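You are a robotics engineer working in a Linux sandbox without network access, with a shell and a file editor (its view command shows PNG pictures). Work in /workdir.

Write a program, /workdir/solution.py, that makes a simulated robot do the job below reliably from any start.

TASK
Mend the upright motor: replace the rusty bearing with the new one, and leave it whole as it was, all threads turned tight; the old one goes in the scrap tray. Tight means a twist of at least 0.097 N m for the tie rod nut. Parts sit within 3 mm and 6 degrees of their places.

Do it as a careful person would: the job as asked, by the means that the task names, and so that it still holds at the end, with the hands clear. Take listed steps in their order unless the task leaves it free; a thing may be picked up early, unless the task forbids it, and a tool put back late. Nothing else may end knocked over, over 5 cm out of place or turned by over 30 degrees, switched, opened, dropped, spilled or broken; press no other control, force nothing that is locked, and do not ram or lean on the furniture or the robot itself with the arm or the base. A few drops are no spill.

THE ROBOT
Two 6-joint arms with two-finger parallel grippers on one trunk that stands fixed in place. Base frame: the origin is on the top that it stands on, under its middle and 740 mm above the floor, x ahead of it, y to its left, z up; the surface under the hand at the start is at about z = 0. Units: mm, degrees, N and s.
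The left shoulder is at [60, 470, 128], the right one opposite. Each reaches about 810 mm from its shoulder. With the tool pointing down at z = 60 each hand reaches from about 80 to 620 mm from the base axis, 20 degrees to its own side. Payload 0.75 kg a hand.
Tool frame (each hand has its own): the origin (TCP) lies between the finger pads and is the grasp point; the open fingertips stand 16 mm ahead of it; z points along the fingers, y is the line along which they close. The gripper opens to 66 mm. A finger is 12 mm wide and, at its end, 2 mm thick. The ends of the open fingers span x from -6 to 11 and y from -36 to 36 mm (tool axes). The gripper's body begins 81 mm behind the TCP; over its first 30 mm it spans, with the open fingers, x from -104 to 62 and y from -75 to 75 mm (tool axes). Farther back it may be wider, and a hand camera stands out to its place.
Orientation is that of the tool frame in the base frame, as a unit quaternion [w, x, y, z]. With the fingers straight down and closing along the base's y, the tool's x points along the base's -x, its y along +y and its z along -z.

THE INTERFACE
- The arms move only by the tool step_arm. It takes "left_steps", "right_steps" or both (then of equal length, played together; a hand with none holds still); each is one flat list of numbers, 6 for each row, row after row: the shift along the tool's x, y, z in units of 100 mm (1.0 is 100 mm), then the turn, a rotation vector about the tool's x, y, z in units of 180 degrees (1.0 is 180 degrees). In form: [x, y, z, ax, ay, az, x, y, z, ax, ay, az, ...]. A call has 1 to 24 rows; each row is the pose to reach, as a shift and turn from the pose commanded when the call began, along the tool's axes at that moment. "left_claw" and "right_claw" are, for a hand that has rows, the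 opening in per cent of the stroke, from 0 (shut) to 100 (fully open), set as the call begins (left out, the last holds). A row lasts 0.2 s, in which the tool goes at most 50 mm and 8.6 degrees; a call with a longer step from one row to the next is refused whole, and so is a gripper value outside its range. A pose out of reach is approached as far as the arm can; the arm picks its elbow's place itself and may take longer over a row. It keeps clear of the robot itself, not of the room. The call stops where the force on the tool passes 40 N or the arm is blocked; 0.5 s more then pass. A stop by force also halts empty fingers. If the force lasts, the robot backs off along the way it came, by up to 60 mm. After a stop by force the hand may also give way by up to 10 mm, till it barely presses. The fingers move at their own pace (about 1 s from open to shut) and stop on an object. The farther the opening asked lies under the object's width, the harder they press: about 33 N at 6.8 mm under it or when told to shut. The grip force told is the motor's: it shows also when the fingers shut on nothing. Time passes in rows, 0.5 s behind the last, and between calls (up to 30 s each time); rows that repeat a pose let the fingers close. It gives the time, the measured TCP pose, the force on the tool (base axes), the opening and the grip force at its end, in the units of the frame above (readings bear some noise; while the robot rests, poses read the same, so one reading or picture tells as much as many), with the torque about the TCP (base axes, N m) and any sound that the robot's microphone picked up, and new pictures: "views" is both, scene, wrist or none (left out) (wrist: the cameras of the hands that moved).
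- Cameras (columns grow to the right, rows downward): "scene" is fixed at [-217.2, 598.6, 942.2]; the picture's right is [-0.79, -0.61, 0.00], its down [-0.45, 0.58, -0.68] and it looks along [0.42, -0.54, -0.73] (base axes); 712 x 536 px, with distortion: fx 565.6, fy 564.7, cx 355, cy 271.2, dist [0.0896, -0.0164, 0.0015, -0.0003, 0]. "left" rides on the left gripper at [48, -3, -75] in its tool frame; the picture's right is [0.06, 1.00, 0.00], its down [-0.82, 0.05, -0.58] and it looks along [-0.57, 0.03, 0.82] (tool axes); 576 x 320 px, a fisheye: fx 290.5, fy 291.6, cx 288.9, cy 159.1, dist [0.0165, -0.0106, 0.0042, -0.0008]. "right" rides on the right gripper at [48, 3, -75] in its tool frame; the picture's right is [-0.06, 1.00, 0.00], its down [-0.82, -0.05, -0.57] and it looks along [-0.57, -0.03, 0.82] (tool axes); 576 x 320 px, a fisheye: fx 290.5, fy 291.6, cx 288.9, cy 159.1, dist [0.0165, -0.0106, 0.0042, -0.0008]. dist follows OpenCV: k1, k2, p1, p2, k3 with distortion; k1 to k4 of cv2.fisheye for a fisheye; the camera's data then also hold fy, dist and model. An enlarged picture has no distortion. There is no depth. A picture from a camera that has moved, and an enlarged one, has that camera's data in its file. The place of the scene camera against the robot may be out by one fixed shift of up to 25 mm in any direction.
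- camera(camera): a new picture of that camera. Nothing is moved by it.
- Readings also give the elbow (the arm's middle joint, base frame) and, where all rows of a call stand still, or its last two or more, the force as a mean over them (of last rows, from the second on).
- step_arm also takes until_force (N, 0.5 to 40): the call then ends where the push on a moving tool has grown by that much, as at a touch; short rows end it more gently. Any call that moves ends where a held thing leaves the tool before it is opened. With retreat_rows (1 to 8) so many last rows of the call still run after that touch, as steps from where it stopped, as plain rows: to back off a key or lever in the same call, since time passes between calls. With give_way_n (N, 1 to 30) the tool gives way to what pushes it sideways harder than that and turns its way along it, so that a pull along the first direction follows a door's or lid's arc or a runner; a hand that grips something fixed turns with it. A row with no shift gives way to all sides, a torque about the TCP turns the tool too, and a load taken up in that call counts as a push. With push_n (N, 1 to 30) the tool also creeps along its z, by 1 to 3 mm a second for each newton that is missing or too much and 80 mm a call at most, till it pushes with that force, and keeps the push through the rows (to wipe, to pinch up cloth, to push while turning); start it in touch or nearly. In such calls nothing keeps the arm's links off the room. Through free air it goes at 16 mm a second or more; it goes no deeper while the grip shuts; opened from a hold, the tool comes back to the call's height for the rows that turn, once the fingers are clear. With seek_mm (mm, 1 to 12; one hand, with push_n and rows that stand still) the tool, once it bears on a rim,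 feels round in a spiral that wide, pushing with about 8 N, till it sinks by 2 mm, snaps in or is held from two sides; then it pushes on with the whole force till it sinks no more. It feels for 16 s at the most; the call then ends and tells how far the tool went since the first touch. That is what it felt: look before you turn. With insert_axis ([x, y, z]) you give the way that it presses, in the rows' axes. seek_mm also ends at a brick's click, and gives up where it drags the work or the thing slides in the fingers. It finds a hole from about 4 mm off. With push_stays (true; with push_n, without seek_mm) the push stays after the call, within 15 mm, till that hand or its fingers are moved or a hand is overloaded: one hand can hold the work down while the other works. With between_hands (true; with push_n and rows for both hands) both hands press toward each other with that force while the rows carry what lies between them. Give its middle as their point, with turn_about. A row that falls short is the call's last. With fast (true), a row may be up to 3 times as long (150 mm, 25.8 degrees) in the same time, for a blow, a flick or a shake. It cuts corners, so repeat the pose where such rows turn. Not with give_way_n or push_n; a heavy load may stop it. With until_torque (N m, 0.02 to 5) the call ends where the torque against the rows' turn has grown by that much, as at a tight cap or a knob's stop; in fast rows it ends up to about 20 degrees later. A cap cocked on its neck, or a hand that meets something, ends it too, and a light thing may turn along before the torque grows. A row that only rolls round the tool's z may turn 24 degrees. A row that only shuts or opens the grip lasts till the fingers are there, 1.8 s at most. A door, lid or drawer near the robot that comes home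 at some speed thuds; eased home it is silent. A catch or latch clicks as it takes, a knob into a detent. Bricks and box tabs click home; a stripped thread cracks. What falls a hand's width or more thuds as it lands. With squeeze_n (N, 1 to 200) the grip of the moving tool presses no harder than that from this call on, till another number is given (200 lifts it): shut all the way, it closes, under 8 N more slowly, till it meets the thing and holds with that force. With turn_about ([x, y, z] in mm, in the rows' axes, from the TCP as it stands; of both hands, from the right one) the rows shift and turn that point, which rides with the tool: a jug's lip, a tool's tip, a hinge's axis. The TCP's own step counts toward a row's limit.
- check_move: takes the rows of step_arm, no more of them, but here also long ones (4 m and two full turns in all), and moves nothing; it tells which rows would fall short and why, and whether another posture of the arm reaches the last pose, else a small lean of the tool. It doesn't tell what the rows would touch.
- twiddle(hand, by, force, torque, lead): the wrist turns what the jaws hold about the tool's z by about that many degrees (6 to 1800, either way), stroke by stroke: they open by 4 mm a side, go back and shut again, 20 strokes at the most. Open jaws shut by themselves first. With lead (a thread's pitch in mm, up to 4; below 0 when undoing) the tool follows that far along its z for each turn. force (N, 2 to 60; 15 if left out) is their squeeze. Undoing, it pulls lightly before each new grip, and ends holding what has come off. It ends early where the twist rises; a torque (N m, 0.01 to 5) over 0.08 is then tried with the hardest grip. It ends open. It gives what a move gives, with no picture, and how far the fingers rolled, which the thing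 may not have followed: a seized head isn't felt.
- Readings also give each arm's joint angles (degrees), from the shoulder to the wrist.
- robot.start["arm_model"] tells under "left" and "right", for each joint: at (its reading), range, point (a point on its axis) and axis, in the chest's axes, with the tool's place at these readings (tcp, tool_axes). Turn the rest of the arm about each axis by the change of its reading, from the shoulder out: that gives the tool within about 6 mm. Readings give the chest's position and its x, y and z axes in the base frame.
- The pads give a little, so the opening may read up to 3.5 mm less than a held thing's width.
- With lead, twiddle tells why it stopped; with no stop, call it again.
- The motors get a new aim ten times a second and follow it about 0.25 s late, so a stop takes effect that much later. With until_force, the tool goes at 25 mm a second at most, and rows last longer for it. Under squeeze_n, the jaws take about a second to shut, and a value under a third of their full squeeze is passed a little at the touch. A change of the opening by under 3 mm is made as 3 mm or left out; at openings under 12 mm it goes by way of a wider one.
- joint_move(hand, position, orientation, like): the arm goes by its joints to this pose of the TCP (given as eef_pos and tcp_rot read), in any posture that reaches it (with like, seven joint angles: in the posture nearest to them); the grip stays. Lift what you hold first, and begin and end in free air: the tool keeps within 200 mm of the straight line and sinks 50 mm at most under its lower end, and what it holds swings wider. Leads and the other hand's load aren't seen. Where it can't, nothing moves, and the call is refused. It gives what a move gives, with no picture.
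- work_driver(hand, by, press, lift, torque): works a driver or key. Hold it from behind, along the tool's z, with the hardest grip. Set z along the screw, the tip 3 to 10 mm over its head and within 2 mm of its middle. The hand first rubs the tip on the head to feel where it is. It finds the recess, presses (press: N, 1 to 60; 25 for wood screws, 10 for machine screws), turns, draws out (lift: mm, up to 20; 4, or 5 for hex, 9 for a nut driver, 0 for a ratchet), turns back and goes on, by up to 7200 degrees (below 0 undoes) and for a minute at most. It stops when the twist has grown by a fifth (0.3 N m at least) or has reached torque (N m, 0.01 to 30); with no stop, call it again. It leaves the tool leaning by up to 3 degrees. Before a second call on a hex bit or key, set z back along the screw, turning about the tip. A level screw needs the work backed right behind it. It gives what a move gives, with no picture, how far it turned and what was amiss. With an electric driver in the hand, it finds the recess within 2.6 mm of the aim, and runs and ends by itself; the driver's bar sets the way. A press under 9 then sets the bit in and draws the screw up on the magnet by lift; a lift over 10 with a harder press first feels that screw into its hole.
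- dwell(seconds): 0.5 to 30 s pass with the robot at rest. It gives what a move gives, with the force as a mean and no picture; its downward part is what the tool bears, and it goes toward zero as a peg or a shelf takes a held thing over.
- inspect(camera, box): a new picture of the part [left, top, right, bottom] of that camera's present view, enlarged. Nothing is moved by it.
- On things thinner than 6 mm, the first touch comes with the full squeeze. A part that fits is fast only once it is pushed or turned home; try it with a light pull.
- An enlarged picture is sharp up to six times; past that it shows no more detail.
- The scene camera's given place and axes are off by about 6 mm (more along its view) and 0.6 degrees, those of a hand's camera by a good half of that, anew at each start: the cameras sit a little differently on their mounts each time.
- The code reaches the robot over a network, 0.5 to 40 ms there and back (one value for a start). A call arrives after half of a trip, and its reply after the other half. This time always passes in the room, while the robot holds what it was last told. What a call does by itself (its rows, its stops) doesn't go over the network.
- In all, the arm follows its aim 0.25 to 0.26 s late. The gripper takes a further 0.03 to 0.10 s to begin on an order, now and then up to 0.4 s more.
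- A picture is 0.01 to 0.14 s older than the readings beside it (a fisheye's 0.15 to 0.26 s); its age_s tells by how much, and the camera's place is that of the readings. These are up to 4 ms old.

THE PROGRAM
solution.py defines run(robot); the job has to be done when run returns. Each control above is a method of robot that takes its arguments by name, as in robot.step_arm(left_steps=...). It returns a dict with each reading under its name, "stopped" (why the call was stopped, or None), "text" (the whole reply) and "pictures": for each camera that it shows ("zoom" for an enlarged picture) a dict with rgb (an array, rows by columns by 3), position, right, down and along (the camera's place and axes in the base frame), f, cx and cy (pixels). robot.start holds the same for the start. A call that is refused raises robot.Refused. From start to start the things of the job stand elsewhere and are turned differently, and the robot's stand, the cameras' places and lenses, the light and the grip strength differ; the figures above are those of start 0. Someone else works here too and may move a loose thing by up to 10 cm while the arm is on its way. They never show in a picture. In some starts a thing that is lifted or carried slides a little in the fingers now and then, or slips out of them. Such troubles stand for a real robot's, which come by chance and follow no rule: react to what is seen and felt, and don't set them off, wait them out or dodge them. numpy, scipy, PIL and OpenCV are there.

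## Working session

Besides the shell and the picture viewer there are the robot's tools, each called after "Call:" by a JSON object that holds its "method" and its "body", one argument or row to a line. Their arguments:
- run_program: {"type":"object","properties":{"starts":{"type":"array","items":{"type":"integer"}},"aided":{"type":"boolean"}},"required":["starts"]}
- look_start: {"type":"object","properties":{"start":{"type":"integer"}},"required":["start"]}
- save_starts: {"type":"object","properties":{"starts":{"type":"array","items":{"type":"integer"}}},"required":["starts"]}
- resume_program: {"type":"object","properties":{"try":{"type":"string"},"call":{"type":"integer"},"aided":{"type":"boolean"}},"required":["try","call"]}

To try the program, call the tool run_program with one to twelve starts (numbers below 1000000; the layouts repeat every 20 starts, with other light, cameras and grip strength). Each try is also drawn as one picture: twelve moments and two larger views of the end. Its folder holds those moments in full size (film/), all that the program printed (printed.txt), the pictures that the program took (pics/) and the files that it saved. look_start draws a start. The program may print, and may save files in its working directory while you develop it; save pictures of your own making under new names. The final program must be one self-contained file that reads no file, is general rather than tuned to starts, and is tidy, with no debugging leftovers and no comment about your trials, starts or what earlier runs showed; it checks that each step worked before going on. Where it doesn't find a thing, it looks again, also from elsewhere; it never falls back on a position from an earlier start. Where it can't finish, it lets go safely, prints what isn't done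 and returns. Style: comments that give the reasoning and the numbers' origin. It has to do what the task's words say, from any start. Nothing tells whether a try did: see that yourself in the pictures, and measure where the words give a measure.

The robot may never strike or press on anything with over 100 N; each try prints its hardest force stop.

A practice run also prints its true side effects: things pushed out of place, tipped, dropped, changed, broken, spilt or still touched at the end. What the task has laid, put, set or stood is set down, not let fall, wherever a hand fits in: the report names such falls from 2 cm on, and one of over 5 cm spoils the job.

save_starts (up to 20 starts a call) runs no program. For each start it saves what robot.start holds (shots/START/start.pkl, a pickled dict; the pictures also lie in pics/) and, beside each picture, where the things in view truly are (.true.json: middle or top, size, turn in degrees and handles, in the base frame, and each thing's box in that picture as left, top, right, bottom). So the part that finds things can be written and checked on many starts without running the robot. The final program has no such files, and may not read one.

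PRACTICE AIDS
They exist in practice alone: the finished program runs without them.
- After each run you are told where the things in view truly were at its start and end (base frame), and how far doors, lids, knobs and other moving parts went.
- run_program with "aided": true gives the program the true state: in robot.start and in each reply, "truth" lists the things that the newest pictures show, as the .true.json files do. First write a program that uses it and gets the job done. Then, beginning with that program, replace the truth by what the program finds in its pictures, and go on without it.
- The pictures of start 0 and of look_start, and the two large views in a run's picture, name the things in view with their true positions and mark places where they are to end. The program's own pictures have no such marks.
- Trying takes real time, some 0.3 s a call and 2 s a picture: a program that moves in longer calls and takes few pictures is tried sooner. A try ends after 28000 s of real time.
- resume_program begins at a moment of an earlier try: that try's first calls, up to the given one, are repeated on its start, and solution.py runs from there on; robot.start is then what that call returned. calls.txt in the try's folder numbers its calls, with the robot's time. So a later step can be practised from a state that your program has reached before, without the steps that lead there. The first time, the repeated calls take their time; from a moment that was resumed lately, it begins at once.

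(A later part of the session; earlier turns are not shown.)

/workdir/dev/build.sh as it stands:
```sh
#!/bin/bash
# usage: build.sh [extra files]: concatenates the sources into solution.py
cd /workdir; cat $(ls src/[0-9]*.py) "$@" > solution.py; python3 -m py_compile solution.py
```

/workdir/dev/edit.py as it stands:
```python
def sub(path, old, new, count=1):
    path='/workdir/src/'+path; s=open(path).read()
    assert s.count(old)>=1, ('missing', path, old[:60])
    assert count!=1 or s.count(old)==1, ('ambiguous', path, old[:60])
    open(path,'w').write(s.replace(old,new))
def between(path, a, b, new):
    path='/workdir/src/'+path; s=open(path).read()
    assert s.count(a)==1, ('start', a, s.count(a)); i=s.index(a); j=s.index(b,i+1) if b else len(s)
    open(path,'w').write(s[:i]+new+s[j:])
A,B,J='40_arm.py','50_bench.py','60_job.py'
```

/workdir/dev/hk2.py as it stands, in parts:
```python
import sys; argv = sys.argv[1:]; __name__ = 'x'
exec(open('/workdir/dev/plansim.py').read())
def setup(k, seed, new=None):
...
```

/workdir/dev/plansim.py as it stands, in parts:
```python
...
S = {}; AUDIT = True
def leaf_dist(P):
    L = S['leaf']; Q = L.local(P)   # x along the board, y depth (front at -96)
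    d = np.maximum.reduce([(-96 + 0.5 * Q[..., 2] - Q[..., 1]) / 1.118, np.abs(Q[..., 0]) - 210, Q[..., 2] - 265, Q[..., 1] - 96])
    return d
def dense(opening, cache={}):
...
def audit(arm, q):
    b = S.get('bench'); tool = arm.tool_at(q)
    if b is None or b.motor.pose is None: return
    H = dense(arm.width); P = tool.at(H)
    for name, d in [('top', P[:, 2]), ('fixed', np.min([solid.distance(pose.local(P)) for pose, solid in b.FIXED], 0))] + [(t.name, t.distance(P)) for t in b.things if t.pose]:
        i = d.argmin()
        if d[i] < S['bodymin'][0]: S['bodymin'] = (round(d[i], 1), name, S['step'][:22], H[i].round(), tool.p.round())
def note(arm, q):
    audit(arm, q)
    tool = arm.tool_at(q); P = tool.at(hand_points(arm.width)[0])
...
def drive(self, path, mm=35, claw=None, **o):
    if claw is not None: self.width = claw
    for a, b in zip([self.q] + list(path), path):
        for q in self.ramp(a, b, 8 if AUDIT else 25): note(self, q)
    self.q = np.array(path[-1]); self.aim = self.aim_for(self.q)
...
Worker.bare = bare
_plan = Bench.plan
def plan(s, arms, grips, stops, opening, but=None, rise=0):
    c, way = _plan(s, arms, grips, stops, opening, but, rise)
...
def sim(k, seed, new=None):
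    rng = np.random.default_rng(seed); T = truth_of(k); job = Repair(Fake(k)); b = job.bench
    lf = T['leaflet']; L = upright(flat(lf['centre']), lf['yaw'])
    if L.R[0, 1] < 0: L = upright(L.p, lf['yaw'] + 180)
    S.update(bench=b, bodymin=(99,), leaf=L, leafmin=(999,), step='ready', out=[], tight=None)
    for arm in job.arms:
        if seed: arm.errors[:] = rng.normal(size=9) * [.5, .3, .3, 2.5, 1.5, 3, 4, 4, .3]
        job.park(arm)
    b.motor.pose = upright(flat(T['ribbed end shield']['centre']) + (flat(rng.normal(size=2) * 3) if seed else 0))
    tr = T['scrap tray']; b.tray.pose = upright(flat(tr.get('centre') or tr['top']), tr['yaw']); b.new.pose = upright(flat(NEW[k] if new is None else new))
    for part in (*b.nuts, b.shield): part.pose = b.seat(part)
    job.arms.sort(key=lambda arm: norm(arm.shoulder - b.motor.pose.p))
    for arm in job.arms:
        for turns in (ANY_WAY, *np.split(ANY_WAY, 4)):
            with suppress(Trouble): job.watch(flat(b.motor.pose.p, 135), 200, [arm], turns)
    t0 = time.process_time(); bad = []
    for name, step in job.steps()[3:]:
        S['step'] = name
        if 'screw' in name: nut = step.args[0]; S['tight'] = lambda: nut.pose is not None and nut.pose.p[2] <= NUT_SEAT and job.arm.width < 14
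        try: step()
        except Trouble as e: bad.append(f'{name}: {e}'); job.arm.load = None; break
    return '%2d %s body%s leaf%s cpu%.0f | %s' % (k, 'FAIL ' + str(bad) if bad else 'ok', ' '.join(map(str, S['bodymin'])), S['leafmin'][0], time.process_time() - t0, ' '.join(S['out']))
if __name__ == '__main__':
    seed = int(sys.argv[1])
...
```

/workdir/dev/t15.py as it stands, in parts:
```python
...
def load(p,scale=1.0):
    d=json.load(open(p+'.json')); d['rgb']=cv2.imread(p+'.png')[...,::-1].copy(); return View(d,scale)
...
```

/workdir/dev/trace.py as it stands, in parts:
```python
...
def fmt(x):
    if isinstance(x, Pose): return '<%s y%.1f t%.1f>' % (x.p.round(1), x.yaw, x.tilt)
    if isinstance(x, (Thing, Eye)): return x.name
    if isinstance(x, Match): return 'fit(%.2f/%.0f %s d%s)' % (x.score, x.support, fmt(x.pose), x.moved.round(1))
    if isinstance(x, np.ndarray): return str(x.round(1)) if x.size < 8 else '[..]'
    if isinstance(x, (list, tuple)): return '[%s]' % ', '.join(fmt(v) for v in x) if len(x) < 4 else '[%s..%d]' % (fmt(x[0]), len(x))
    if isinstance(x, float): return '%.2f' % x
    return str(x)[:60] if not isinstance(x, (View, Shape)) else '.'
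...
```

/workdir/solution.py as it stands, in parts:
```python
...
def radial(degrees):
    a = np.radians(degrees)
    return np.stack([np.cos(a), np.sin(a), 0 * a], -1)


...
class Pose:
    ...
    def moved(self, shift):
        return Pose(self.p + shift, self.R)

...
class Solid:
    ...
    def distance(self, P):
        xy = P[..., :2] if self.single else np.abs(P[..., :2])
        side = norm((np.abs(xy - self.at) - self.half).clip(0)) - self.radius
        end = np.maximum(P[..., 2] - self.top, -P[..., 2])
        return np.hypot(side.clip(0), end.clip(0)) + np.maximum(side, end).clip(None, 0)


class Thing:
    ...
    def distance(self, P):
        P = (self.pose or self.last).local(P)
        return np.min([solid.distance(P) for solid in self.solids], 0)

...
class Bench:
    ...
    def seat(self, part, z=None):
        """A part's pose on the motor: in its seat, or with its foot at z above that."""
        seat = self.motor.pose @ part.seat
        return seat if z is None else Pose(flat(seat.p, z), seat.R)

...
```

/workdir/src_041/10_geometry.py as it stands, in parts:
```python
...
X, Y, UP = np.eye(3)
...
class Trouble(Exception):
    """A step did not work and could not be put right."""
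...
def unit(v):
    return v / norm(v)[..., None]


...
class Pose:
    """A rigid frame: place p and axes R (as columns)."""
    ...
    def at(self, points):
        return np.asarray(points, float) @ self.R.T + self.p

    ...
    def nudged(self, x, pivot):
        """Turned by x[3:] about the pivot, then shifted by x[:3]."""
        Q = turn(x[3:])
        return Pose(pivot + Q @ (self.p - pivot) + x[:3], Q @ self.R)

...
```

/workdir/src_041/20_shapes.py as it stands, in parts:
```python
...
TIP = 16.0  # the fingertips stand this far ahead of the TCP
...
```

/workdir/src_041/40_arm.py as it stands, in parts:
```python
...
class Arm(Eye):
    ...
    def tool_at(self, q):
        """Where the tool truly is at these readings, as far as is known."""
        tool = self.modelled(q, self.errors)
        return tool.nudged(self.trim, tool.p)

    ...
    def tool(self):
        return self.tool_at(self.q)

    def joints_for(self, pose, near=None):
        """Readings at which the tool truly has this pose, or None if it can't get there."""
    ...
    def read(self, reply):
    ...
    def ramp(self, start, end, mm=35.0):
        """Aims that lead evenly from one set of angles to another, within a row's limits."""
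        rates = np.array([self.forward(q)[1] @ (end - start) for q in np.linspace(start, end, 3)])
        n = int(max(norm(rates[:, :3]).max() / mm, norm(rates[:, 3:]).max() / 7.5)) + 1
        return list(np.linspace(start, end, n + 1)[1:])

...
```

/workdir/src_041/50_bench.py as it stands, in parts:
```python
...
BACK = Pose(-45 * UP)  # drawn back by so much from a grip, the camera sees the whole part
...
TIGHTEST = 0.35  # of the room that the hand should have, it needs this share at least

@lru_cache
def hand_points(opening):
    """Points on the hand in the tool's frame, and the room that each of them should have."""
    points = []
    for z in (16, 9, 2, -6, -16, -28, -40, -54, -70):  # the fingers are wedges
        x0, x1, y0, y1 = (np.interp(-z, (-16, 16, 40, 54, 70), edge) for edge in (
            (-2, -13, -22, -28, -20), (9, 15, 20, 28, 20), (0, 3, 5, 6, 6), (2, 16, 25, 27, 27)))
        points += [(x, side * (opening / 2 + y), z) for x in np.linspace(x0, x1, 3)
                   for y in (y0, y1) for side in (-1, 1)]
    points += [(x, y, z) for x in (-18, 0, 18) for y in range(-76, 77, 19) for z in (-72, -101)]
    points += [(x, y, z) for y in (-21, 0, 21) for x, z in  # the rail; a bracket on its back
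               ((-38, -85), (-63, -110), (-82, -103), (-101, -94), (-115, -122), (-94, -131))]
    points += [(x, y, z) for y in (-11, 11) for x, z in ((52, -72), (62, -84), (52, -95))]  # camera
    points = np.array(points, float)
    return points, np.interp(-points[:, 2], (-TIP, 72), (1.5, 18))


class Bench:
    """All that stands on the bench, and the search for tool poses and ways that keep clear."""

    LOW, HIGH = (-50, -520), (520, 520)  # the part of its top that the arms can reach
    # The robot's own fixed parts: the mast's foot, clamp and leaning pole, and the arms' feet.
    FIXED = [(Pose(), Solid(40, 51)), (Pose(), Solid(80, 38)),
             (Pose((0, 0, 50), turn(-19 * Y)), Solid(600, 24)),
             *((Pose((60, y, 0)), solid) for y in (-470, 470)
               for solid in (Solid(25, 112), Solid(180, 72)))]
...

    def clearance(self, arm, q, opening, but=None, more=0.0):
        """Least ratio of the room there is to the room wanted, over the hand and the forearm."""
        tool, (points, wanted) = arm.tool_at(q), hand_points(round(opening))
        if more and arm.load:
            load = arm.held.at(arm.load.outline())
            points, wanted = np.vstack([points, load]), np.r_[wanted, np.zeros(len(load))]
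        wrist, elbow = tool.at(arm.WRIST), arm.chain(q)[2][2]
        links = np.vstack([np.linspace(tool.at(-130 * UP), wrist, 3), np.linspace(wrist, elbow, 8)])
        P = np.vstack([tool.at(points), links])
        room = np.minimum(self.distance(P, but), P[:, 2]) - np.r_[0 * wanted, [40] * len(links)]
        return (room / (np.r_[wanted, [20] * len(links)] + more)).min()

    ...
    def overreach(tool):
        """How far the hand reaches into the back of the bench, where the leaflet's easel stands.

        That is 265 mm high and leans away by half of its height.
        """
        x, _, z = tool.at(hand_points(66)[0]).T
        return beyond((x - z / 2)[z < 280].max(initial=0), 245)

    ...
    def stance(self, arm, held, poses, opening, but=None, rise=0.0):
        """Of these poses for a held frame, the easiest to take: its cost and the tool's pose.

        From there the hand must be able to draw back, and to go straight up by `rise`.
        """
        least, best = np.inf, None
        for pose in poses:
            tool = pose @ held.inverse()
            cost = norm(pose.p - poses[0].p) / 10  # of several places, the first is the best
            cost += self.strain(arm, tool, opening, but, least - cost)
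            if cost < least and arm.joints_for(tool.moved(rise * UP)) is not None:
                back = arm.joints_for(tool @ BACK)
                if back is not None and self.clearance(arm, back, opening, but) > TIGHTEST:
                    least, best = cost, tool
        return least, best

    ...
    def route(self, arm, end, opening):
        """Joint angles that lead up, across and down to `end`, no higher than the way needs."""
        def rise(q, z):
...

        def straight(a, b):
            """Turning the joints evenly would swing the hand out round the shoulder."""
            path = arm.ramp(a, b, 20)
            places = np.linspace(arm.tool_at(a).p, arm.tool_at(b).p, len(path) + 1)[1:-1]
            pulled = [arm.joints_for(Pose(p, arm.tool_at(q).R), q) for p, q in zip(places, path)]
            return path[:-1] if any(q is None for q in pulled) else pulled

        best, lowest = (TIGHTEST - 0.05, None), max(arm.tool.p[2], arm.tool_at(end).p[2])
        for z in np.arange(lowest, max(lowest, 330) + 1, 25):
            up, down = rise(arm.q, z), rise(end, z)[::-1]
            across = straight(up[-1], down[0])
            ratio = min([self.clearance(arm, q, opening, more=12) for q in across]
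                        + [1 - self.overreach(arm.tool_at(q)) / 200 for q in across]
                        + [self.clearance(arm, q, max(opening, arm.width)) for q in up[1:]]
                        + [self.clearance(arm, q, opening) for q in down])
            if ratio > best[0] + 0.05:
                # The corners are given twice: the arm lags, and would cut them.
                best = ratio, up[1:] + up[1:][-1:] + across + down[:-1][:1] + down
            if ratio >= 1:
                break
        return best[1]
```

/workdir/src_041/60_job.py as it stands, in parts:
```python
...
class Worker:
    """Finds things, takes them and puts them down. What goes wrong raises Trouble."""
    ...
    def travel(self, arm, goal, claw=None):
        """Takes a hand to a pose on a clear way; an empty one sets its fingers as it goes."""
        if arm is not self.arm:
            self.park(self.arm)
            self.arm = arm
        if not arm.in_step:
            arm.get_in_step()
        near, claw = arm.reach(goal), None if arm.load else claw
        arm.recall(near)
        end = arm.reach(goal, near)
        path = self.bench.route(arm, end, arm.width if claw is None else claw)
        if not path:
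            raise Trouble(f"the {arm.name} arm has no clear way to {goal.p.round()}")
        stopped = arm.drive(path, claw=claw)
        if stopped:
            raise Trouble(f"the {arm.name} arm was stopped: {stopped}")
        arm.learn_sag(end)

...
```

```bash
cd /workdir; python3 - <<'E'
exec(open('/workdir/dev/edit.py').read())
between(B,'@lru_cache\ndef hand_points','class Bench:','''@lru_cache
def hand_points(opening):
    """Points on the hand in the tool's frame, and the room that each of them should have.

    They lie so close that neither a tie rod nor a wall of the tray fits between them unnoticed.
    """
    points = []
    for z in (16, 9, 2, -6, -16, -28, -40, -54, -70):  # the fingers are wedges
        x0, x1, y0, y1 = (np.interp(-z, (-16, 16, 40, 54, 70), edge) for edge in (
            (-2, -13, -22, -28, -20), (9, 15, 20, 28, 20), (0, 3, 5, 6, 6), (2, 16, 25, 27, 27)))
        points += [(x, side * (opening / 2 + y), z) for y in (y0, y1) for side in (-1, 1)
                   for x in np.linspace(x0, x1, int(x1 - x0) // 14 + 2)]
    points += product(range(-18, 19, 12), np.linspace(-76, 76, 15), (-72, -101))  # the rail
    bracket = ((-38, -85), (-63, -110), (-82, -103), (-101, -94), (-115, -122), (-94, -131))
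    points += [(x, y, z) for a, b in zip(bracket, bracket[1:]) for y in np.linspace(-21, 21, 5)
               for x, z in np.linspace(a, b, 3, endpoint=False)]
    points += [(x, y, z) for y in (-11, 11) for x, z in ((52, -72), (62, -84), (52, -95))]  # camera
    points = np.array(points, float)
    return points, np.interp(-points[:, 2], (-TIP, 72), (1.5, 18))


''')
between(B,'    def clearance(self, arm, q','        wrist, elbow','''    def clearance(self, arm, q, opening, but=None, more=0.0, load=None):
        """Least ratio of the room there is to the room wanted, over the hand and the forearm."""
        tool, (points, wanted) = arm.tool_at(q), hand_points(round(opening))
        if load:  # it needs as much room as the fingertips
            outline = arm.held.at(load.outline())
            points, wanted = np.vstack([points, outline]), np.r_[wanted, [wanted[0]] * len(outline)]
''')
sub(B,'''                back = arm.joints_for(tool @ BACK)
                if back is not None and self.clearance(arm, back, opening, but) > TIGHTEST:
                    least, best = cost, tool
''','''                backs = (arm.joints_for(tool @ Pose(k * BACK.p)) for k in (1, 2 / 3, 1 / 3))
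                if all(q is not None and self.clearance(arm, q, opening, but) > TIGHTEST
                       for q in backs):
                    least, best = cost, tool
''')
between(B,'        best, lowest = (TIGHTEST - 0.05','            if ratio > best[0] + 0.05','''        def room(path, opening, more=0.0):
            """The least clearance on a path after its start, tried every 15 mm."""
            return min((self.clearance(arm, q, opening, more=more, load=arm.load)
                        for a, b in zip(path, path[1:]) for q in arm.ramp(a, b, 15)), default=1.0)

        best, lowest = (TIGHTEST - 0.05, None), max(arm.tool.p[2], arm.tool_at(end).p[2])
        for z in np.arange(lowest, max(lowest, 330) + 1, 25):
            up, down = rise(arm.q, z), rise(end, z)[::-1]
            across = straight(up[-1], down[0])
            ratio = min(room(up, max(opening, arm.width)), room(up[-1:] + across, opening, 12),
                        room((up + across)[-1:] + down, opening),
                        *(1 - self.overreach(arm.tool_at(q)) / 200 for q in across))
''')
E
sed -n '/def route/,$p' src/50_bench.py; python3 - <<'E'
exec(open('/workdir/dev/lib.py').read()); print(len(hand_points(52)[0]))
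E
```

```text
    def route(self, arm, end, opening):
        """Joint angles that lead up, across and down to `end`, no higher than the way needs."""
        def rise(q, z):
            path, tool = [q], arm.tool_at(q)
            while tool.p[2] < z - 1:
                tool = tool.moved(min(40, z - tool.p[2]) * UP)
                inward = unit(flat(arm.shoulder - tool.p))
                for pull in (0, 15, 40, 80):  # a stretched arm has to draw in as it rises
                    q = arm.joints_for(tool.moved(pull * inward), path[-1])
                    if q is not None and q[2] > min(25, path[-1][2]) - 5:
                        path, tool = path + [q], tool.moved(pull * inward)
                        break
                else:
                    break
            return path

        def straight(a, b):
            """Turning the joints evenly would swing the hand out round the shoulder."""
            path = arm.ramp(a, b, 20)
            places = np.linspace(arm.tool_at(a).p, arm.tool_at(b).p, len(path) + 1)[1:-1]
            pulled = [arm.joints_for(Pose(p, arm.tool_at(q).R), q) for p, q in zip(places, path)]
            return path[:-1] if any(q is None for q in pulled) else pulled

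        def room(path, opening, more=0.0):
            """The least clearance on a path after its start, tried every 15 mm."""
            return min((self.clearance(arm, q, opening, more=more, load=arm.load)
                        for a, b in zip(path, path[1:]) for q in arm.ramp(a, b, 15)), default=1.0)

        best, lowest = (TIGHTEST - 0.05, None), max(arm.tool.p[2], arm.tool_at(end).p[2])
        for z in np.arange(lowest, max(lowest, 330) + 1, 25):
            up, down = rise(arm.q, z), rise(end, z)[::-1]
            across = straight(up[-1], down[0])
            ratio = min(room(up, max(opening, arm.width)), room(up[-1:] + across, opening, 12),
                        room((up + across)[-1:] + down, opening),
                        *(1 - self.overreach(arm.tool_at(q)) / 200 for q in across))
            if ratio > best[0] + 0.05:
                # The corners are given twice: the arm lags, and would cut them.
                best = ratio, up[1:] + up[1:][-1:] + across + down[:-1][:1] + down
            if ratio >= 1:
                break
        return best[1]
337
```

```bash
cd /workdir; python3 - <<'E'
exec(open('/workdir/dev/edit.py').read())
between(B,'    def route(self, arm, end, opening):',None,'''    def route(self, arm, end, opening):
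        """Joint angles that lead up, across and down to `end`, no higher than the way needs."""
        def rise(q, z):
            path, tool = [q], arm.tool_at(q)
            while tool.p[2] < z - 1:
                step = min(40, z - tool.p[2]) * UP
                axis = unit(np.cross(UP, arm.shoulder - tool.at(arm.WRIST)))
                for lean in (0, 4, 10, 20):  # a stretched arm has to draw its wrist in as it rises
                    higher = tool.nudged(np.r_[step, lean * axis], tool.p)
                    q = arm.joints_for(higher, path[-1])
                    if q is not None and q[2] > min(25, path[-1][2]) - 5:
                        path, tool = path + [q], higher
                        break
                else:
                    break
            return path

        def straight(a, b):
            """Turning the joints evenly would swing the hand out round the shoulder."""
            path = arm.ramp(a, b, 20)
            places = np.linspace(arm.tool_at(a).p, arm.tool_at(b).p, len(path) + 1)[1:-1]
            pulled = [arm.joints_for(Pose(p, arm.tool_at(q).R), q) for p, q in zip(places, path)]
            return path[:-1] if any(q is None for q in pulled) else pulled

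        def passable(path, opening, least):
            return all(self.clearance(arm, q, opening, load=arm.load) > least
                       for a, b in zip(path, path[1:]) for q in arm.ramp(a, b, 15))

        least, wide = TIGHTEST - 0.05, max(opening, arm.width)
        # A hand that stands too tight already may leave by a way that is no tighter.
        leaving = min(least, self.clearance(arm, arm.q, wide, load=arm.load) - 0.05)
        best, lowest = (least, None), max(arm.tool.p[2], arm.tool_at(end).p[2])
        for z in np.arange(lowest, max(lowest, 330) + 1, 25):
            up, down = rise(arm.q, z), rise(end, z)[::-1]
            across = straight(up[-1], down[0])
            ratio = min([self.clearance(arm, q, opening, more=12, load=arm.load) for q in across]
                        + [1 - self.overreach(arm.tool_at(q)) / 200 for q in across], default=1.0)
            if (ratio > best[0] + 0.05 and passable(up, wide, leaving)
                    and passable((up + across)[-1:] + down, opening, least)):
                # The corners are given twice: the arm lags, and would cut them.
                best = ratio, up[1:] + up[1:][-1:] + across + down[:-1][:1] + down
            if best[0] > 0.95:
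                break
        return best[1]
''')
s=open('dev/plansim.py').read()
s=s.replace('''    H = dense(arm.width); P = tool.at(H)
''','''    H = dense(arm.width)
    if S.get('travel'):
        H = np.vstack([H, hand_points(round(arm.width))[0][:60]])
        if arm.load: H = np.vstack([H, arm.held.at(arm.load.outline())])
    P = tool.at(H); key = 'routemin' if S.get('travel') else 'bodymin'
''').replace("if d[i] < S['bodymin'][0]: S['bodymin'] =","if d[i] < S[key][0]: S[key] =").replace("bodymin=(99,),","bodymin=(99,), routemin=(99,),")
s=s.replace("_plan = Bench.plan\n","""_travel = Worker.travel
def travel(s, *a, **k):
    S['travel'] = S.get('travel', 0) + 1
    try: return _travel(s, *a, **k)
    finally: S['travel'] -= 1
Worker.travel = travel
_plan = Bench.plan
""")
s=s.replace("' '.join(map(str, S['bodymin'])),","' '.join(map(str, S['bodymin'] + ('ROUTE',) + S['routemin'])),")
open('dev/plansim.py','w').write(s)
E
(for s in 0 1 2; do python3 dev/plansim.py $s 4 9 0 | cut -c1-220; done > /tmp/a.txt &  for s in 3 4 5; do python3 dev/plansim.py $s 4 9 0 | cut -c1-220; done > /tmp/b.txt; wait); cat /tmp/a.txt /tmp/b.txt
```

```text
 4 ok body8.1 scrap tray put the new bearing on [ 26.  52. -50.] [ 136. -120.   17.] ROUTE 14.0 motor put the end shield on [ 0. 23. 30.] [150.  94. 194.] leaf67 cpu37 | end:l8/0.2 end:r16/0.6 bare[130 260] fir:l1/0.8 ba
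 9 ok body2.6 scrap tray put the new bearing on [ 20. -22. -38.] [173. -25.  17.] ROUTE 13.8 motor put the end shield on [60. 39. 53.] [200.  84. 193.] leaf32 cpu33 | end:l0/0.1 end:r16/1.4 bare[190 300]NO bare[  90 -260
 0 ok body5.7 scrap tray put the rusty bearing  [ 15.  43. -18.] [ 213. -158.   22.] ROUTE 13.4 end shield screw the second nut t [  9. -15.  16.] [219.  73. 183.] leaf188 cpu31 | end:l0/0.1 end:r16/1.4 bare[190 300] fir
 4 ok body8.1 scrap tray put the rusty bearing  [-15.  44. -22.] [ 194. -248.   20.] ROUTE 14.0 motor screw the second nut t [-2.  8. 20.] [150. -31. 184.] leaf32 cpu37 | end:l8/0.2 end:r16/0.6 bare[130 260] fir:l1/0.8 b
 9 ok body8.2 scrap tray put the rusty bearing  [-15.  44. -22.] [ 220. -126.   20.] ROUTE 14.0 motor put the end shield on [ 3. 23. 30.] [188. 144. 194.] leaf18 cpu30 | end:l0/0.1 end:r16/1.4 bare[150 280] fir:l0/0.0 ba
 0 ok body5.6 scrap tray put the rusty bearing  [ 15.  43. -18.] [ 213. -157.   22.] ROUTE 14.0 motor put the end shield on [ 3. 23. 30.] [188. 144. 194.] leaf188 cpu30 | end:l0/0.1 end:r16/1.4 bare[150 280] fir:l0/0.0 b
 4 ok body8.0 scrap tray put the new bearing on [ 26.  52. -50.] [ 136. -120.   17.] ROUTE 13.0 end shield screw the second nut t [ 9. 13. 16.] [174.  34. 183.] leaf35 cpu37 | end:l8/0.2 end:r16/0.6 bare[130 260] fir:l0/
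 9 ok body8.1 scrap tray put the rusty bearing  [-15.  44. -22.] [ 220. -126.   20.] ROUTE 14.0 motor put the end shield on [ 3. 23. 30.] [190. 142. 194.] leaf18 cpu32 | end:l0/0.1 end:r16/1.3 bare[150 280] fir:l0/0.0 ba
 0 ok body5.6 scrap tray put the rusty bearing  [ 15.  43. -18.] [ 213. -158.   22.] ROUTE 14.0 motor put the end shield on [ 3. 23. 30.] [190. 142. 194.] leaf188 cpu31 | end:l0/0.1 end:r16/1.3 bare[150 280] fir:l0/0.0 b
 4 ok body4.1 scrap tray put the rusty bearing  [-14. -43. -18.] [ 203. -247.   20.] ROUTE 7.5 motor put the new bearing on [ -18.   76. -101.] [ 229. -106.   55.] leaf41 cpu39 | end:l4/0.1 end:r12/0.3 bare[130 260] fir:
 9 ok body8.2 scrap tray put the rusty bearing  [-15.  44. -22.] [ 220. -126.   20.] ROUTE 12.9 motor put the new bearing on [-11.  12.  16.] [183.  31. 181.] leaf17 cpu30 | end:l0/0.1 end:r16/1.4 bare[150 280] fir:l0/0.
 0 ok body5.6 scrap tray put the rusty bearing  [ 15.  43. -18.] [ 213. -158.   22.] ROUTE -7.6 motor take the second nut of [  9. -13.  16.] [217.  21. 125.] leaf200 cpu35 | end:l0/0.1 end:r16/1.4 bare[150 280] fir:l0/0
 4 ok body8.3 scrap tray put the rusty bearing  [-15.  44. -22.] [ 194. -249.   20.] ROUTE 14.0 motor put the end shield on [-9. -0. 29.] [139. 116. 194.] leaf41 cpu36 | end:l8/0.2 end:r20/1.9 bare[130 260] fir:l1/1.5 ba
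 9 ok body2.2 scrap tray put the rusty bearing  [-14.  43. -18.] [ 221. -125.   20.] ROUTE 12.6 motor put the new bearing on [-4. 17. 19.] [182.  18. 181.] leaf17 cpu30 | end:l0/0.1 end:r20/1.5 bare[150 280] fir:l0/0.0 b
 0 ok body2.3 scrap tray put the rusty bearing  [-14. -43. -18.] [ 215. -152.   20.] ROUTE 14.0 motor put the end shield on [-9. 20. 30.] [187. 151. 193.] leaf188 cpu30 | end:l0/0.1 end:r20/1.5 bare[150 280] fir:l0/0.0 b
 4 ok body3.0 scrap tray put the rusty bearing  [-14.  43. -18.] [ 200. -245.   20.] ROUTE 13.6 motor put the rusty bearing  [18. -5. 23.] [164. -17. 184.] leaf41 cpu40 | end:l8/0.2 end:r12/0.4 bare[130 260] fir:l1/1.9 b
 9 ok body8.2 scrap tray put the rusty bearing  [-15.  44. -22.] [ 220. -126.   20.] ROUTE 12.9 motor put the new bearing on [-14.   9.  16.] [181.  36. 181.] leaf17 cpu32 | end:l0/0.1 end:r20/1.5 bare[150 280] fir:l0/0.
 0 ok body7.5 scrap tray take the first nut off [-14. -30. -18.] [210. -40.  17.] ROUTE 12.9 motor put the new bearing on [-16.   0.  15.] [188.  45. 181.] leaf188 cpu33 | end:l0/0.1 end:r20/1.5 bare[150 280] fir:l0/0.0 
```

```bash
cd /workdir; cat > dev/t16.py <<'E'
import sys; sys.argv=['x']
src=open('/workdir/dev/plansim.py').read().replace("if __name__ == '__main__':","if 0:")
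exec(src)
_t2=Worker.travel
def t2(s,arm,goal,**k):
    before=S['routemin'][0]; st=arm.tool; c0=s.bench.clearance(arm,arm.q,arm.width,load=arm.load) if s.bench.motor.pose else 0
    out=_t2(s,arm,goal,**k)
    if S['routemin'][0]<min(before,5): print(arm.name,fmt(st),c0,'->',fmt(goal),arm.q.round(),S['routemin'],[f.name for f in traceback.extract_stack()][-6:],fmt(s.bench.motor.pose))
    return out
Worker.travel=t2
print(sim(0,3)[:100])
E
python3 dev/t16.py
```

```text
left <[216.8  21.1  91.8] y105.0 t15.0> 1.0736075147848216 -> <[202.9  31.4 185. ] y0.0 t0.0> [  70.   22.   69.    1.   90. -108.] (np.float64(-7.6), 'motor', 'take the second nut of', array([  9., -13.,  16.]), array([217.,  21., 125.])) ['<module>', 'sim', 'unscrew', 'grip_nut', 't2'] <[202.9  99.4   0. ] y0.0 t0.0>
 0 ok body5.6 scrap tray put the rusty bearing  [ 15.  43. -18.] [ 213. -158.   22.] ROUTE -7.6 moto
```

```bash
cd /workdir; python3 - <<'E'
exec(open('/workdir/dev/edit.py').read())
sub(B,'''        """Joint angles that lead up, across and down to `end`, no higher than the way needs."""
''','''        """Two paths of joint angles: up, no higher than the way needs, and on from there to `end`.

        The fingers are to change to `opening` on the second.
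        """
''')
between(B,'        least, wide = TIGHTEST',None,'''        least = TIGHTEST - 0.05
        # A hand that stands too tight already may leave by a way that is no tighter.
        leaving = min(least, self.clearance(arm, arm.q, arm.width, load=arm.load) - 0.05)
        best, lowest = (least, None), max(arm.tool.p[2], arm.tool_at(end).p[2])
        for z in np.arange(lowest, max(lowest, 330) + 1, 25):
            up, down = rise(arm.q, z), rise(end, z)[::-1]
            across = up[-1:] + straight(up[-1], down[0])
            ratio = min([self.clearance(arm, q, width, more=12, load=arm.load)
                         for q, width in product(across, {arm.width, opening})]
                        + [1 - self.overreach(arm.tool_at(q)) / 200 for q in across])
            if (ratio > best[0] + 0.05 and passable(up, arm.width, leaving)
                    and passable(across[-1:] + down, opening, least)):
                # The corner is given twice: the arm lags, and would cut it.
                best = ratio, (up[1:], across[1:] + down[:-1][:1] + down)
            if best[0] > 0.95:
                break
        return best[1]
''')
sub(J,'''        path = self.bench.route(arm, end, arm.width if claw is None else claw)
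        if not path:
            raise Trouble(f"the {arm.name} arm has no clear way to {goal.p.round()}")
        stopped = arm.drive(path, claw=claw)
''','''        way = self.bench.route(arm, end, arm.width if claw is None else claw)
        if not way:
            raise Trouble(f"the {arm.name} arm has no clear way to {goal.p.round()}")
        up, onward = way
        stopped = (up and arm.drive(up)) or arm.drive(onward, claw=claw)
''')
E
(for s in 0 1 2; do python3 dev/plansim.py $s 0 1 2 3 4 5 6 7 8 9 | cut -c1-200; done > /tmp/a.txt 2>&1 &  for s in 3 4 5; do python3 dev/plansim.py $s 0 10 11 12 13 14 15 16 17 18 19 | cut -c1-200; done > /tmp/b.txt 2>&1; wait) & sleep 570; cat /tmp/a.txt /tmp/b.txt
```

```text
 0 ok body5.7 scrap tray put the rusty bearing  [ 15.  43. -18.] [ 213. -158.   22.] ROUTE 13.4 end shield screw the second nut t [  9. -15.  16.] [219.  73. 183.] leaf188 cpu34 | end:l0/0.1 end:r16/1
 1 ok body6.5 scrap tray put the rusty bearing  [ 15. -43. -18.] [ 224. -323.   21.] ROUTE 13.5 motor put the new bearing on [ 18.  76. -72.] [  56. -156.   49.] leaf55 cpu46 | end:r0/0.1 end:l16/1.4 
 2 ok body5.6 top put the new bearing on [ 18.  76. -72.] [87. 55. 18.] ROUTE 9.3 scrap tray put the new bearing on [ 18.  76. -72.] [103.  25.  51.] leaf155 cpu134 | end:l0/0.1 end:r16/1.4 bare[ 110 
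 3 ok body8.2 scrap tray put the rusty bearing  [-15.  44. -22.] [ 194. -249.   20.] ROUTE 13.4 end shield screw the second nut t [ 9. 13. 16.] [174.  37. 184.] leaf119 cpu35 | end:l8/0.2 end:r16/0.6 
 4 ok body8.1 scrap tray put the new bearing on [ 26.  52. -50.] [ 136. -120.   17.] ROUTE 14.0 motor put the end shield on [ 0. 23. 30.] [150.  94. 194.] leaf67 cpu41 | end:l8/0.2 end:r16/0.6 bare[13
 5 ok body8.3 scrap tray put the rusty bearing  [-15.  44. -22.] [ 154. -204.   20.] ROUTE 13.3 end shield screw the second nut t [  9. -15.  16.] [217.  75. 183.] leaf129 cpu31 | end:l0/0.1 end:r16/1
 6 ok body16.7 scrap tray put the rusty bearing  [-17. -37. -26.] [ 244. -200.   20.] ROUTE 13.9 motor put the end shield on [60. 39. 53.] [200.  84. 193.] leaf103 cpu31 | end:l0/0.1 end:r16/1.4 bare[
 7 ok body16.7 scrap tray put the rusty bearing  [-17. -37. -26.] [ 244. -200.   20.] ROUTE 13.7 motor put the new bearing on [-14.   9.  16.] [179.  40. 181.] leaf138 cpu32 | end:l0/0.1 end:r16/1.4 b
 8 ok body2.8 scrap tray take the first nut off [-14. -30. -18.] [210. -40.  17.] ROUTE 8.1 motor take the second nut of [ 9. 33. 16.] [221.  16. 132.] leaf93 cpu29 | end:l0/0.1 end:r16/1.4 bare[190 3
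 9 ok body2.6 scrap tray put the new bearing on [ 20. -22. -38.] [173. -25.  17.] ROUTE 13.8 motor put the end shield on [60. 39. 53.] [200.  84. 193.] leaf32 cpu36 | end:l0/0.1 end:r16/1.4 bare[190 3
 0 ok body5.6 scrap tray put the rusty bearing  [ 15.  43. -18.] [ 213. -158.   22.] ROUTE 8.4 motor take the second nut of [ 9. 33. 16.] [217.  21. 132.] leaf200 cpu39 | end:l0/0.1 end:r16/1.4 bare[1
10 ok body16.6 scrap tray put the rusty bearing  [-17. -37. -26.] [ 244. -200.   20.] ROUTE 14.0 motor put the end shield on [-17.  12.  30.] [183. 173. 193.] leaf89 cpu30 | end:l0/0.1 end:r16/1.4 bar
11 ok body6.4 scrap tray put the rusty bearing  [-14. -43. -18.] [ 209. -204.   20.] ROUTE 14.0 motor put the new bearing on [-4. 17. 18.] [201. -14. 181.] leaf121 cpu34 | end:r0/0.1 end:l0/0.1 bare[1
12 ok body8.1 scrap tray put the rusty bearing  [-14. -43. -18.] [ 244. -126.   20.] ROUTE 13.6 motor put the rusty bearing  [20.  0. 21.] [219. -12. 184.] leaf130 cpu32 | end:l0/0.1 end:r0/0.1 bare[1
13 ok body19.5 scrap tray put the rusty bearing  [ 16. -44. -22.] [ 227. -149.   21.] ROUTE 14.0 motor put the end shield on [-17.  12.  30.] [181. 119. 193.] leaf127 cpu30 | end:l0/0.1 end:r0/0.1 bar
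14 ok body8.0 scrap tray put the rusty bearing  [-15.  44. -22.] [ 238. -107.   20.] ROUTE 13.9 motor put the new bearing on [12. 12. 24.] [196.  81. 181.] leaf44 cpu30 | end:l0/0.1 end:r16/1.4 bare[1
15 ok body16.6 scrap tray put the rusty bearing  [-17. -37. -26.] [ 244. -200.   20.] ROUTE 13.2 scrap tray put the new bearing on [-2. 28. 16.] [ 210. -188.   63.] leaf129 cpu30 | end:l0/0.1 end:r16/
16 ok body14.0 scrap tray put the new bearing on [-15. -44. -22.] [170. -87.  19.] ROUTE 12.9 end shield take the end shield of [ -2. -35.  16.] [219. 114. 186.] leaf118 cpu30 | end:l0/0.1 end:r16/1.4
17 ok body8.1 scrap tray put the rusty bearing  [-15.  44. -22.] [ 194. -199.   20.] ROUTE 13.6 motor take the second nut of [-18. -76. -72.] [170. -40.  50.] leaf122 cpu33 | end:l0/0.1 end:r16/1.5 ba
18 ok body8.3 scrap tray put the rusty bearing  [-15.  44. -22.] [ 182. -157.   20.] ROUTE 10.5 motor put the new bearing on [-8. -9. 25.] [155.  -3.  66.] leaf172 cpu30 | end:l0/0.1 end:r16/1.4 bare[
19 ok body16.6 scrap tray put the rusty bearing  [-17. -37. -26.] [ 244. -200.   20.] ROUTE 13.2 motor put the new bearing on [-14.   9.  16.] [185.  36. 181.] leaf146 cpu36 | end:l0/0.1 end:r16/1.4 b
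```

```bash
sleep 575; tail -n +11 /tmp/a.txt | cut -c1-170;  tail -n +12 /tmp/b.txt | cut -c1-170
```

```text
 0 ok body5.6 scrap tray put the rusty bearing  [ 15.  43. -18.] [ 213. -157.   22.] ROUTE 14.0 motor put the end shield on [ 3. 23. 30.] [188. 144. 194.] leaf188 cpu33 |
 1 ok body6.5 motor put the new bearing on [-18.  76. -72.] [164.  60.  52.] ROUTE 6.7 motor put the new bearing on [-18.  76. -72.] [164.  60.  59.] leaf87 cpu38 | end:r
 2 ok body2.8 motor put the new bearing on [ 62. -11. -84.] [87. 58. 22.] ROUTE 9.4 scrap tray put the new bearing on [ -6.  76. -72.] [104.  28.  52.] leaf136 cpu116 | e
 3 ok body8.1 scrap tray put the rusty bearing  [-15.  44. -22.] [ 194. -248.   20.] ROUTE 13.9 motor screw the second nut t [ 5.  4. 21.] [154. -25. 184.] leaf113 cpu32 
 4 ok body8.1 scrap tray put the rusty bearing  [-15.  44. -22.] [ 194. -248.   20.] ROUTE 14.0 motor screw the second nut t [-2.  8. 20.] [150. -31. 184.] leaf32 cpu41 |
 5 ok body8.4 scrap tray put the rusty bearing  [-15.  44. -22.] [ 154. -204.   20.] ROUTE 13.0 motor take the first nut off [  9. -33.  16.] [213.   3. 132.] leaf131 cpu
 6 ok body15.3 motor put the new bearing on [ 28. -53. -54.] [219. -38.  19.] ROUTE 14.0 motor put the end shield on [ 3. 23. 30.] [188. 144. 194.] leaf103 cpu28 | end:l0
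 7 ok body15.8 motor take the end shield of [-105.   21. -102.] [150. 277.  27.] ROUTE 13.4 motor put the new bearing on [-14.   9.  16.] [177.  39. 181.] leaf79 cpu27 | 
 8 ok body2.8 scrap tray take the first nut off [-14. -30. -18.] [210. -40.  17.] ROUTE 12.8 motor put the new bearing on [-4. 17. 19.] [183.  24. 181.] leaf87 cpu38 | en
 9 ok body8.2 scrap tray put the rusty bearing  [-15.  44. -22.] [ 220. -126.   20.] ROUTE 14.0 motor put the end shield on [ 3. 23. 30.] [188. 144. 194.] leaf18 cpu32 | 
 0 ok body2.3 scrap tray put the rusty bearing  [-14. -43. -18.] [ 215. -152.   20.] ROUTE 14.0 motor put the end shield on [-9. 20. 30.] [187. 151. 193.] leaf188 cpu34 |
10 ok body16.8 scrap tray put the rusty bearing  [-17.  46. -26.] [ 244. -200.   20.] ROUTE 13.3 end shield screw the second nut t [  9. -15.  16.] [217.  73. 183.] leaf7
11 ok body5.2 scrap tray put the rusty bearing  [-14. -43. -18.] [ 210. -203.   20.] ROUTE 14.0 motor put the end shield on [ 2. 56. 30.] [198.  13. 194.] leaf129 cpu35 |
12 ok body6.3 scrap tray put the rusty bearing  [-14. -43. -18.] [ 243. -126.   20.] ROUTE 14.0 motor put the end shield on [-9. 20. 30.] [183.  99. 193.] leaf130 cpu30 |
13 ok body17.4 scrap tray put the rusty bearing  [ 16.  44. -22.] [ 227. -149.   21.] ROUTE 14.0 motor put the end shield on [-9. 20. 30.] [183.  99. 193.] leaf140 cpu28 
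14 ok body8.1 scrap tray put the rusty bearing  [-15.  44. -22.] [ 238. -107.   20.] ROUTE 12.6 motor put the new bearing on [-4. 17. 19.] [182.  18. 181.] leaf44 cpu36 |
15 ok body16.8 scrap tray put the rusty bearing  [-17.  46. -26.] [ 244. -200.   20.] ROUTE 13.2 motor take the first nut off [  9. -33.  16.] [213.   3. 132.] leaf78 cpu
16 ok body16.2 scrap tray put the new bearing on [ 15. -43. -18.] [169. -83.  19.] ROUTE 12.9 end shield take the end shield of [ -2. -35.  16.] [219. 114. 186.] leaf121 
17 ok body8.4 scrap tray put the rusty bearing  [ 16. -44. -22.] [ 202. -201.   22.] ROUTE 13.8 motor screw the second nut t [ 5.  4. 21.] [157.  25. 184.] leaf122 cpu32 
18 ok body6.2 motor put the new bearing on [ 15.  43. -18.] [157. -10.  18.] ROUTE 7.0 motor put the new bearing on [11. 12. 25.] [157.  -9.  63.] leaf169 cpu27 | end:l0/
19 ok body15.5 scrap tray put the new bearing on [-28. -53. -54.] [ 115. -212.   14.] ROUTE 12.8 motor take the first nut off [  9. -33.  16.] [214.   3. 132.] leaf119 cp
 0 ok body7.5 scrap tray take the first nut off [-14. -30. -18.] [210. -40.  17.] ROUTE 12.9 motor put the new bearing on [-16.   0.  15.] [188.  45. 181.] leaf188 cpu34 
10 ok body13.8 scrap tray take the second nut of [-15. -15. -22.] [ 210. -100.   17.] ROUTE 13.0 end shield screw the second nut t [ 9. 15. 16.] [203.  58. 183.] leaf89 c
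11 ok body6.3 scrap tray put the rusty bearing  [-14. -43. -18.] [ 209. -203.   20.] ROUTE 14.0 motor put the end shield on [ 2. 56. 30.] [197.  14. 194.] leaf129 cpu31 |
12 ok body8.0 scrap tray put the rusty bearing  [-14. -43. -18.] [ 244. -126.   20.] ROUTE 13.5 motor put the rusty bearing  [20.  0. 21.] [215.  -6. 184.] leaf130 cpu30 
13 ok body17.8 motor screw the second nut t [-18.  76. -72.] [230. 200.  44.] ROUTE 14.0 motor put the end shield on [-9. 20. 30.] [184. 101. 193.] leaf132 cpu29 | end:l0
14 ok body8.1 scrap tray put the rusty bearing  [-15.  44. -22.] [ 238. -107.   20.] ROUTE 13.9 motor put the new bearing on [12. 12. 24.] [192.  80. 181.] leaf44 cpu28 |
15 ok body13.9 scrap tray take the second nut of [-15. -15. -22.] [ 210. -100.   17.] ROUTE 12.3 end shield take the second nut of [ 28. -46. -54.] [233. -26.  80.] leaf1
16 ok body16.2 scrap tray put the new bearing on [ 15. -43. -18.] [169. -83.  19.] ROUTE 12.9 end shield take the end shield of [ -2. -35.  16.] [219. 116. 186.] leaf118 
17 ok body5.7 scrap tray put the rusty bearing  [-15. -44. -22.] [ 193. -202.   20.] ROUTE 13.8 motor screw the second nut t [ 5.  4. 21.] [156.  26. 184.] leaf121 cpu30 
18 ok body8.3 scrap tray put the rusty bearing  [-15.  44. -22.] [ 182. -157.   20.] ROUTE 7.8 motor put the new bearing on [-8. -9. 25.] [156.  -3.  66.] leaf169 cpu27 |
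19 ok body13.8 scrap tray take the second nut of [-14. -16. -18.] [ 210. -100.   17.] ROUTE 12.8 motor take the first nut off [  9. -33.  16.] [214.   3. 132.] leaf146 cp
```

```bash
cd /workdir; sleep 200; tail -n +21 /tmp/a.txt | cut -c1-170; cat > dev/fuzz.py <<'E'
import sys; seeds=range(int(sys.argv[1]),int(sys.argv[2])); sys.argv=['x']
src=open('/workdir/dev/plansim.py').read().replace("if __name__ == '__main__':","if 0:")
src=src.replace("    for part in (*b.nuts, b.shield): part.pose = b.seat(part)\n","""    for part in (*b.nuts, b.shield): part.pose = b.seat(part)
    thing = b.tray if seed % 2 else b.new; home = thing.pose
    for _ in range(200):
        thing.pose = home.moved(rng.uniform(30, 100) * radial(rng.uniform(0, 360)))
        rim = thing.pose.at(np.array([(x, y, 5.) for x in np.linspace(-70, 70, 15) for y in np.linspace(-50, 50, 11)]) if thing is b.tray else b.new.outline()[:12] + 5 * UP)
        if b.distance(rim, thing).min() > 15 and rim[:, 0].min() > -15 and leaf_dist(rim).min() > 15: break
    else: thing.pose = home
    S['out'].append('%s@%s' % (thing.name, thing.pose.p[:2].round()))
""")
exec(src)
for seed in seeds: print(seed, sim(int(np.random.default_rng(seed).integers(20)), seed)[:420], flush=True)
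E
nohup nice python3 dev/fuzz.py 100 160 > /tmp/fuzz1.txt 2>&1 &
dev/build.sh; awk 'length>100' solution.py; python3 -m pyflakes solution.py 2>&1 | head; wc -l solution.py
```

```text
 0 ok body5.6 scrap tray put the rusty bearing  [ 15.  43. -18.] [ 213. -158.   22.] ROUTE 14.0 motor put the end shield on [ 3. 23. 30.] [190. 142. 194.] leaf188 cpu31 |
 1 ok body6.5 scrap tray put the rusty bearing  [ 15. -43. -18.] [ 223. -323.   21.] ROUTE 8.7 motor put the new bearing on [-12.  76. -86.] [155.  60.  50.] leaf63 cpu37
 2 ok body2.8 motor put the new bearing on [ 62. -11. -84.] [87. 58. 28.] ROUTE 9.4 scrap tray put the new bearing on [ -6.  76. -72.] [104.  28.  52.] leaf136 cpu113 | e
 3 ok body8.0 scrap tray put the rusty bearing  [-15.  44. -22.] [ 194. -249.   20.] ROUTE 13.0 end shield screw the second nut t [ 9. 13. 16.] [174.  34. 183.] leaf111 c
 4 ok body8.0 scrap tray put the new bearing on [ 26.  52. -50.] [ 136. -120.   17.] ROUTE 13.0 end shield screw the second nut t [ 9. 13. 16.] [174.  34. 183.] leaf35 cp
 5 ok body8.4 scrap tray put the rusty bearing  [-15.  44. -22.] [ 154. -204.   20.] ROUTE 13.4 motor put the new bearing on [18. -9. 20.] [213.  75. 181.] leaf131 cpu31 
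 6 ok body15.2 motor put the new bearing on [ 28. -53. -54.] [219. -38.  19.] ROUTE 14.0 motor put the end shield on [ 3. 23. 30.] [190. 142. 194.] leaf103 cpu28 | end:l0
 7 ok body16.6 scrap tray put the rusty bearing  [-17. -46. -26.] [ 244. -200.   20.] ROUTE 13.9 motor put the new bearing on [15.  9. 24.] [198.  79. 181.] leaf79 cpu28 
 8 ok body2.8 scrap tray take the first nut off [-14. -30. -18.] [210. -40.  17.] ROUTE 14.0 motor put the end shield on [ 3. 23. 30.] [190. 142. 194.] leaf87 cpu38 | end
 9 ok body8.1 scrap tray put the rusty bearing  [-15.  44. -22.] [ 220. -126.   20.] ROUTE 14.0 motor put the end shield on [ 3. 23. 30.] [190. 142. 194.] leaf18 cpu32 | 
python3.13: No module named pyflakes
1957 solution.py
```

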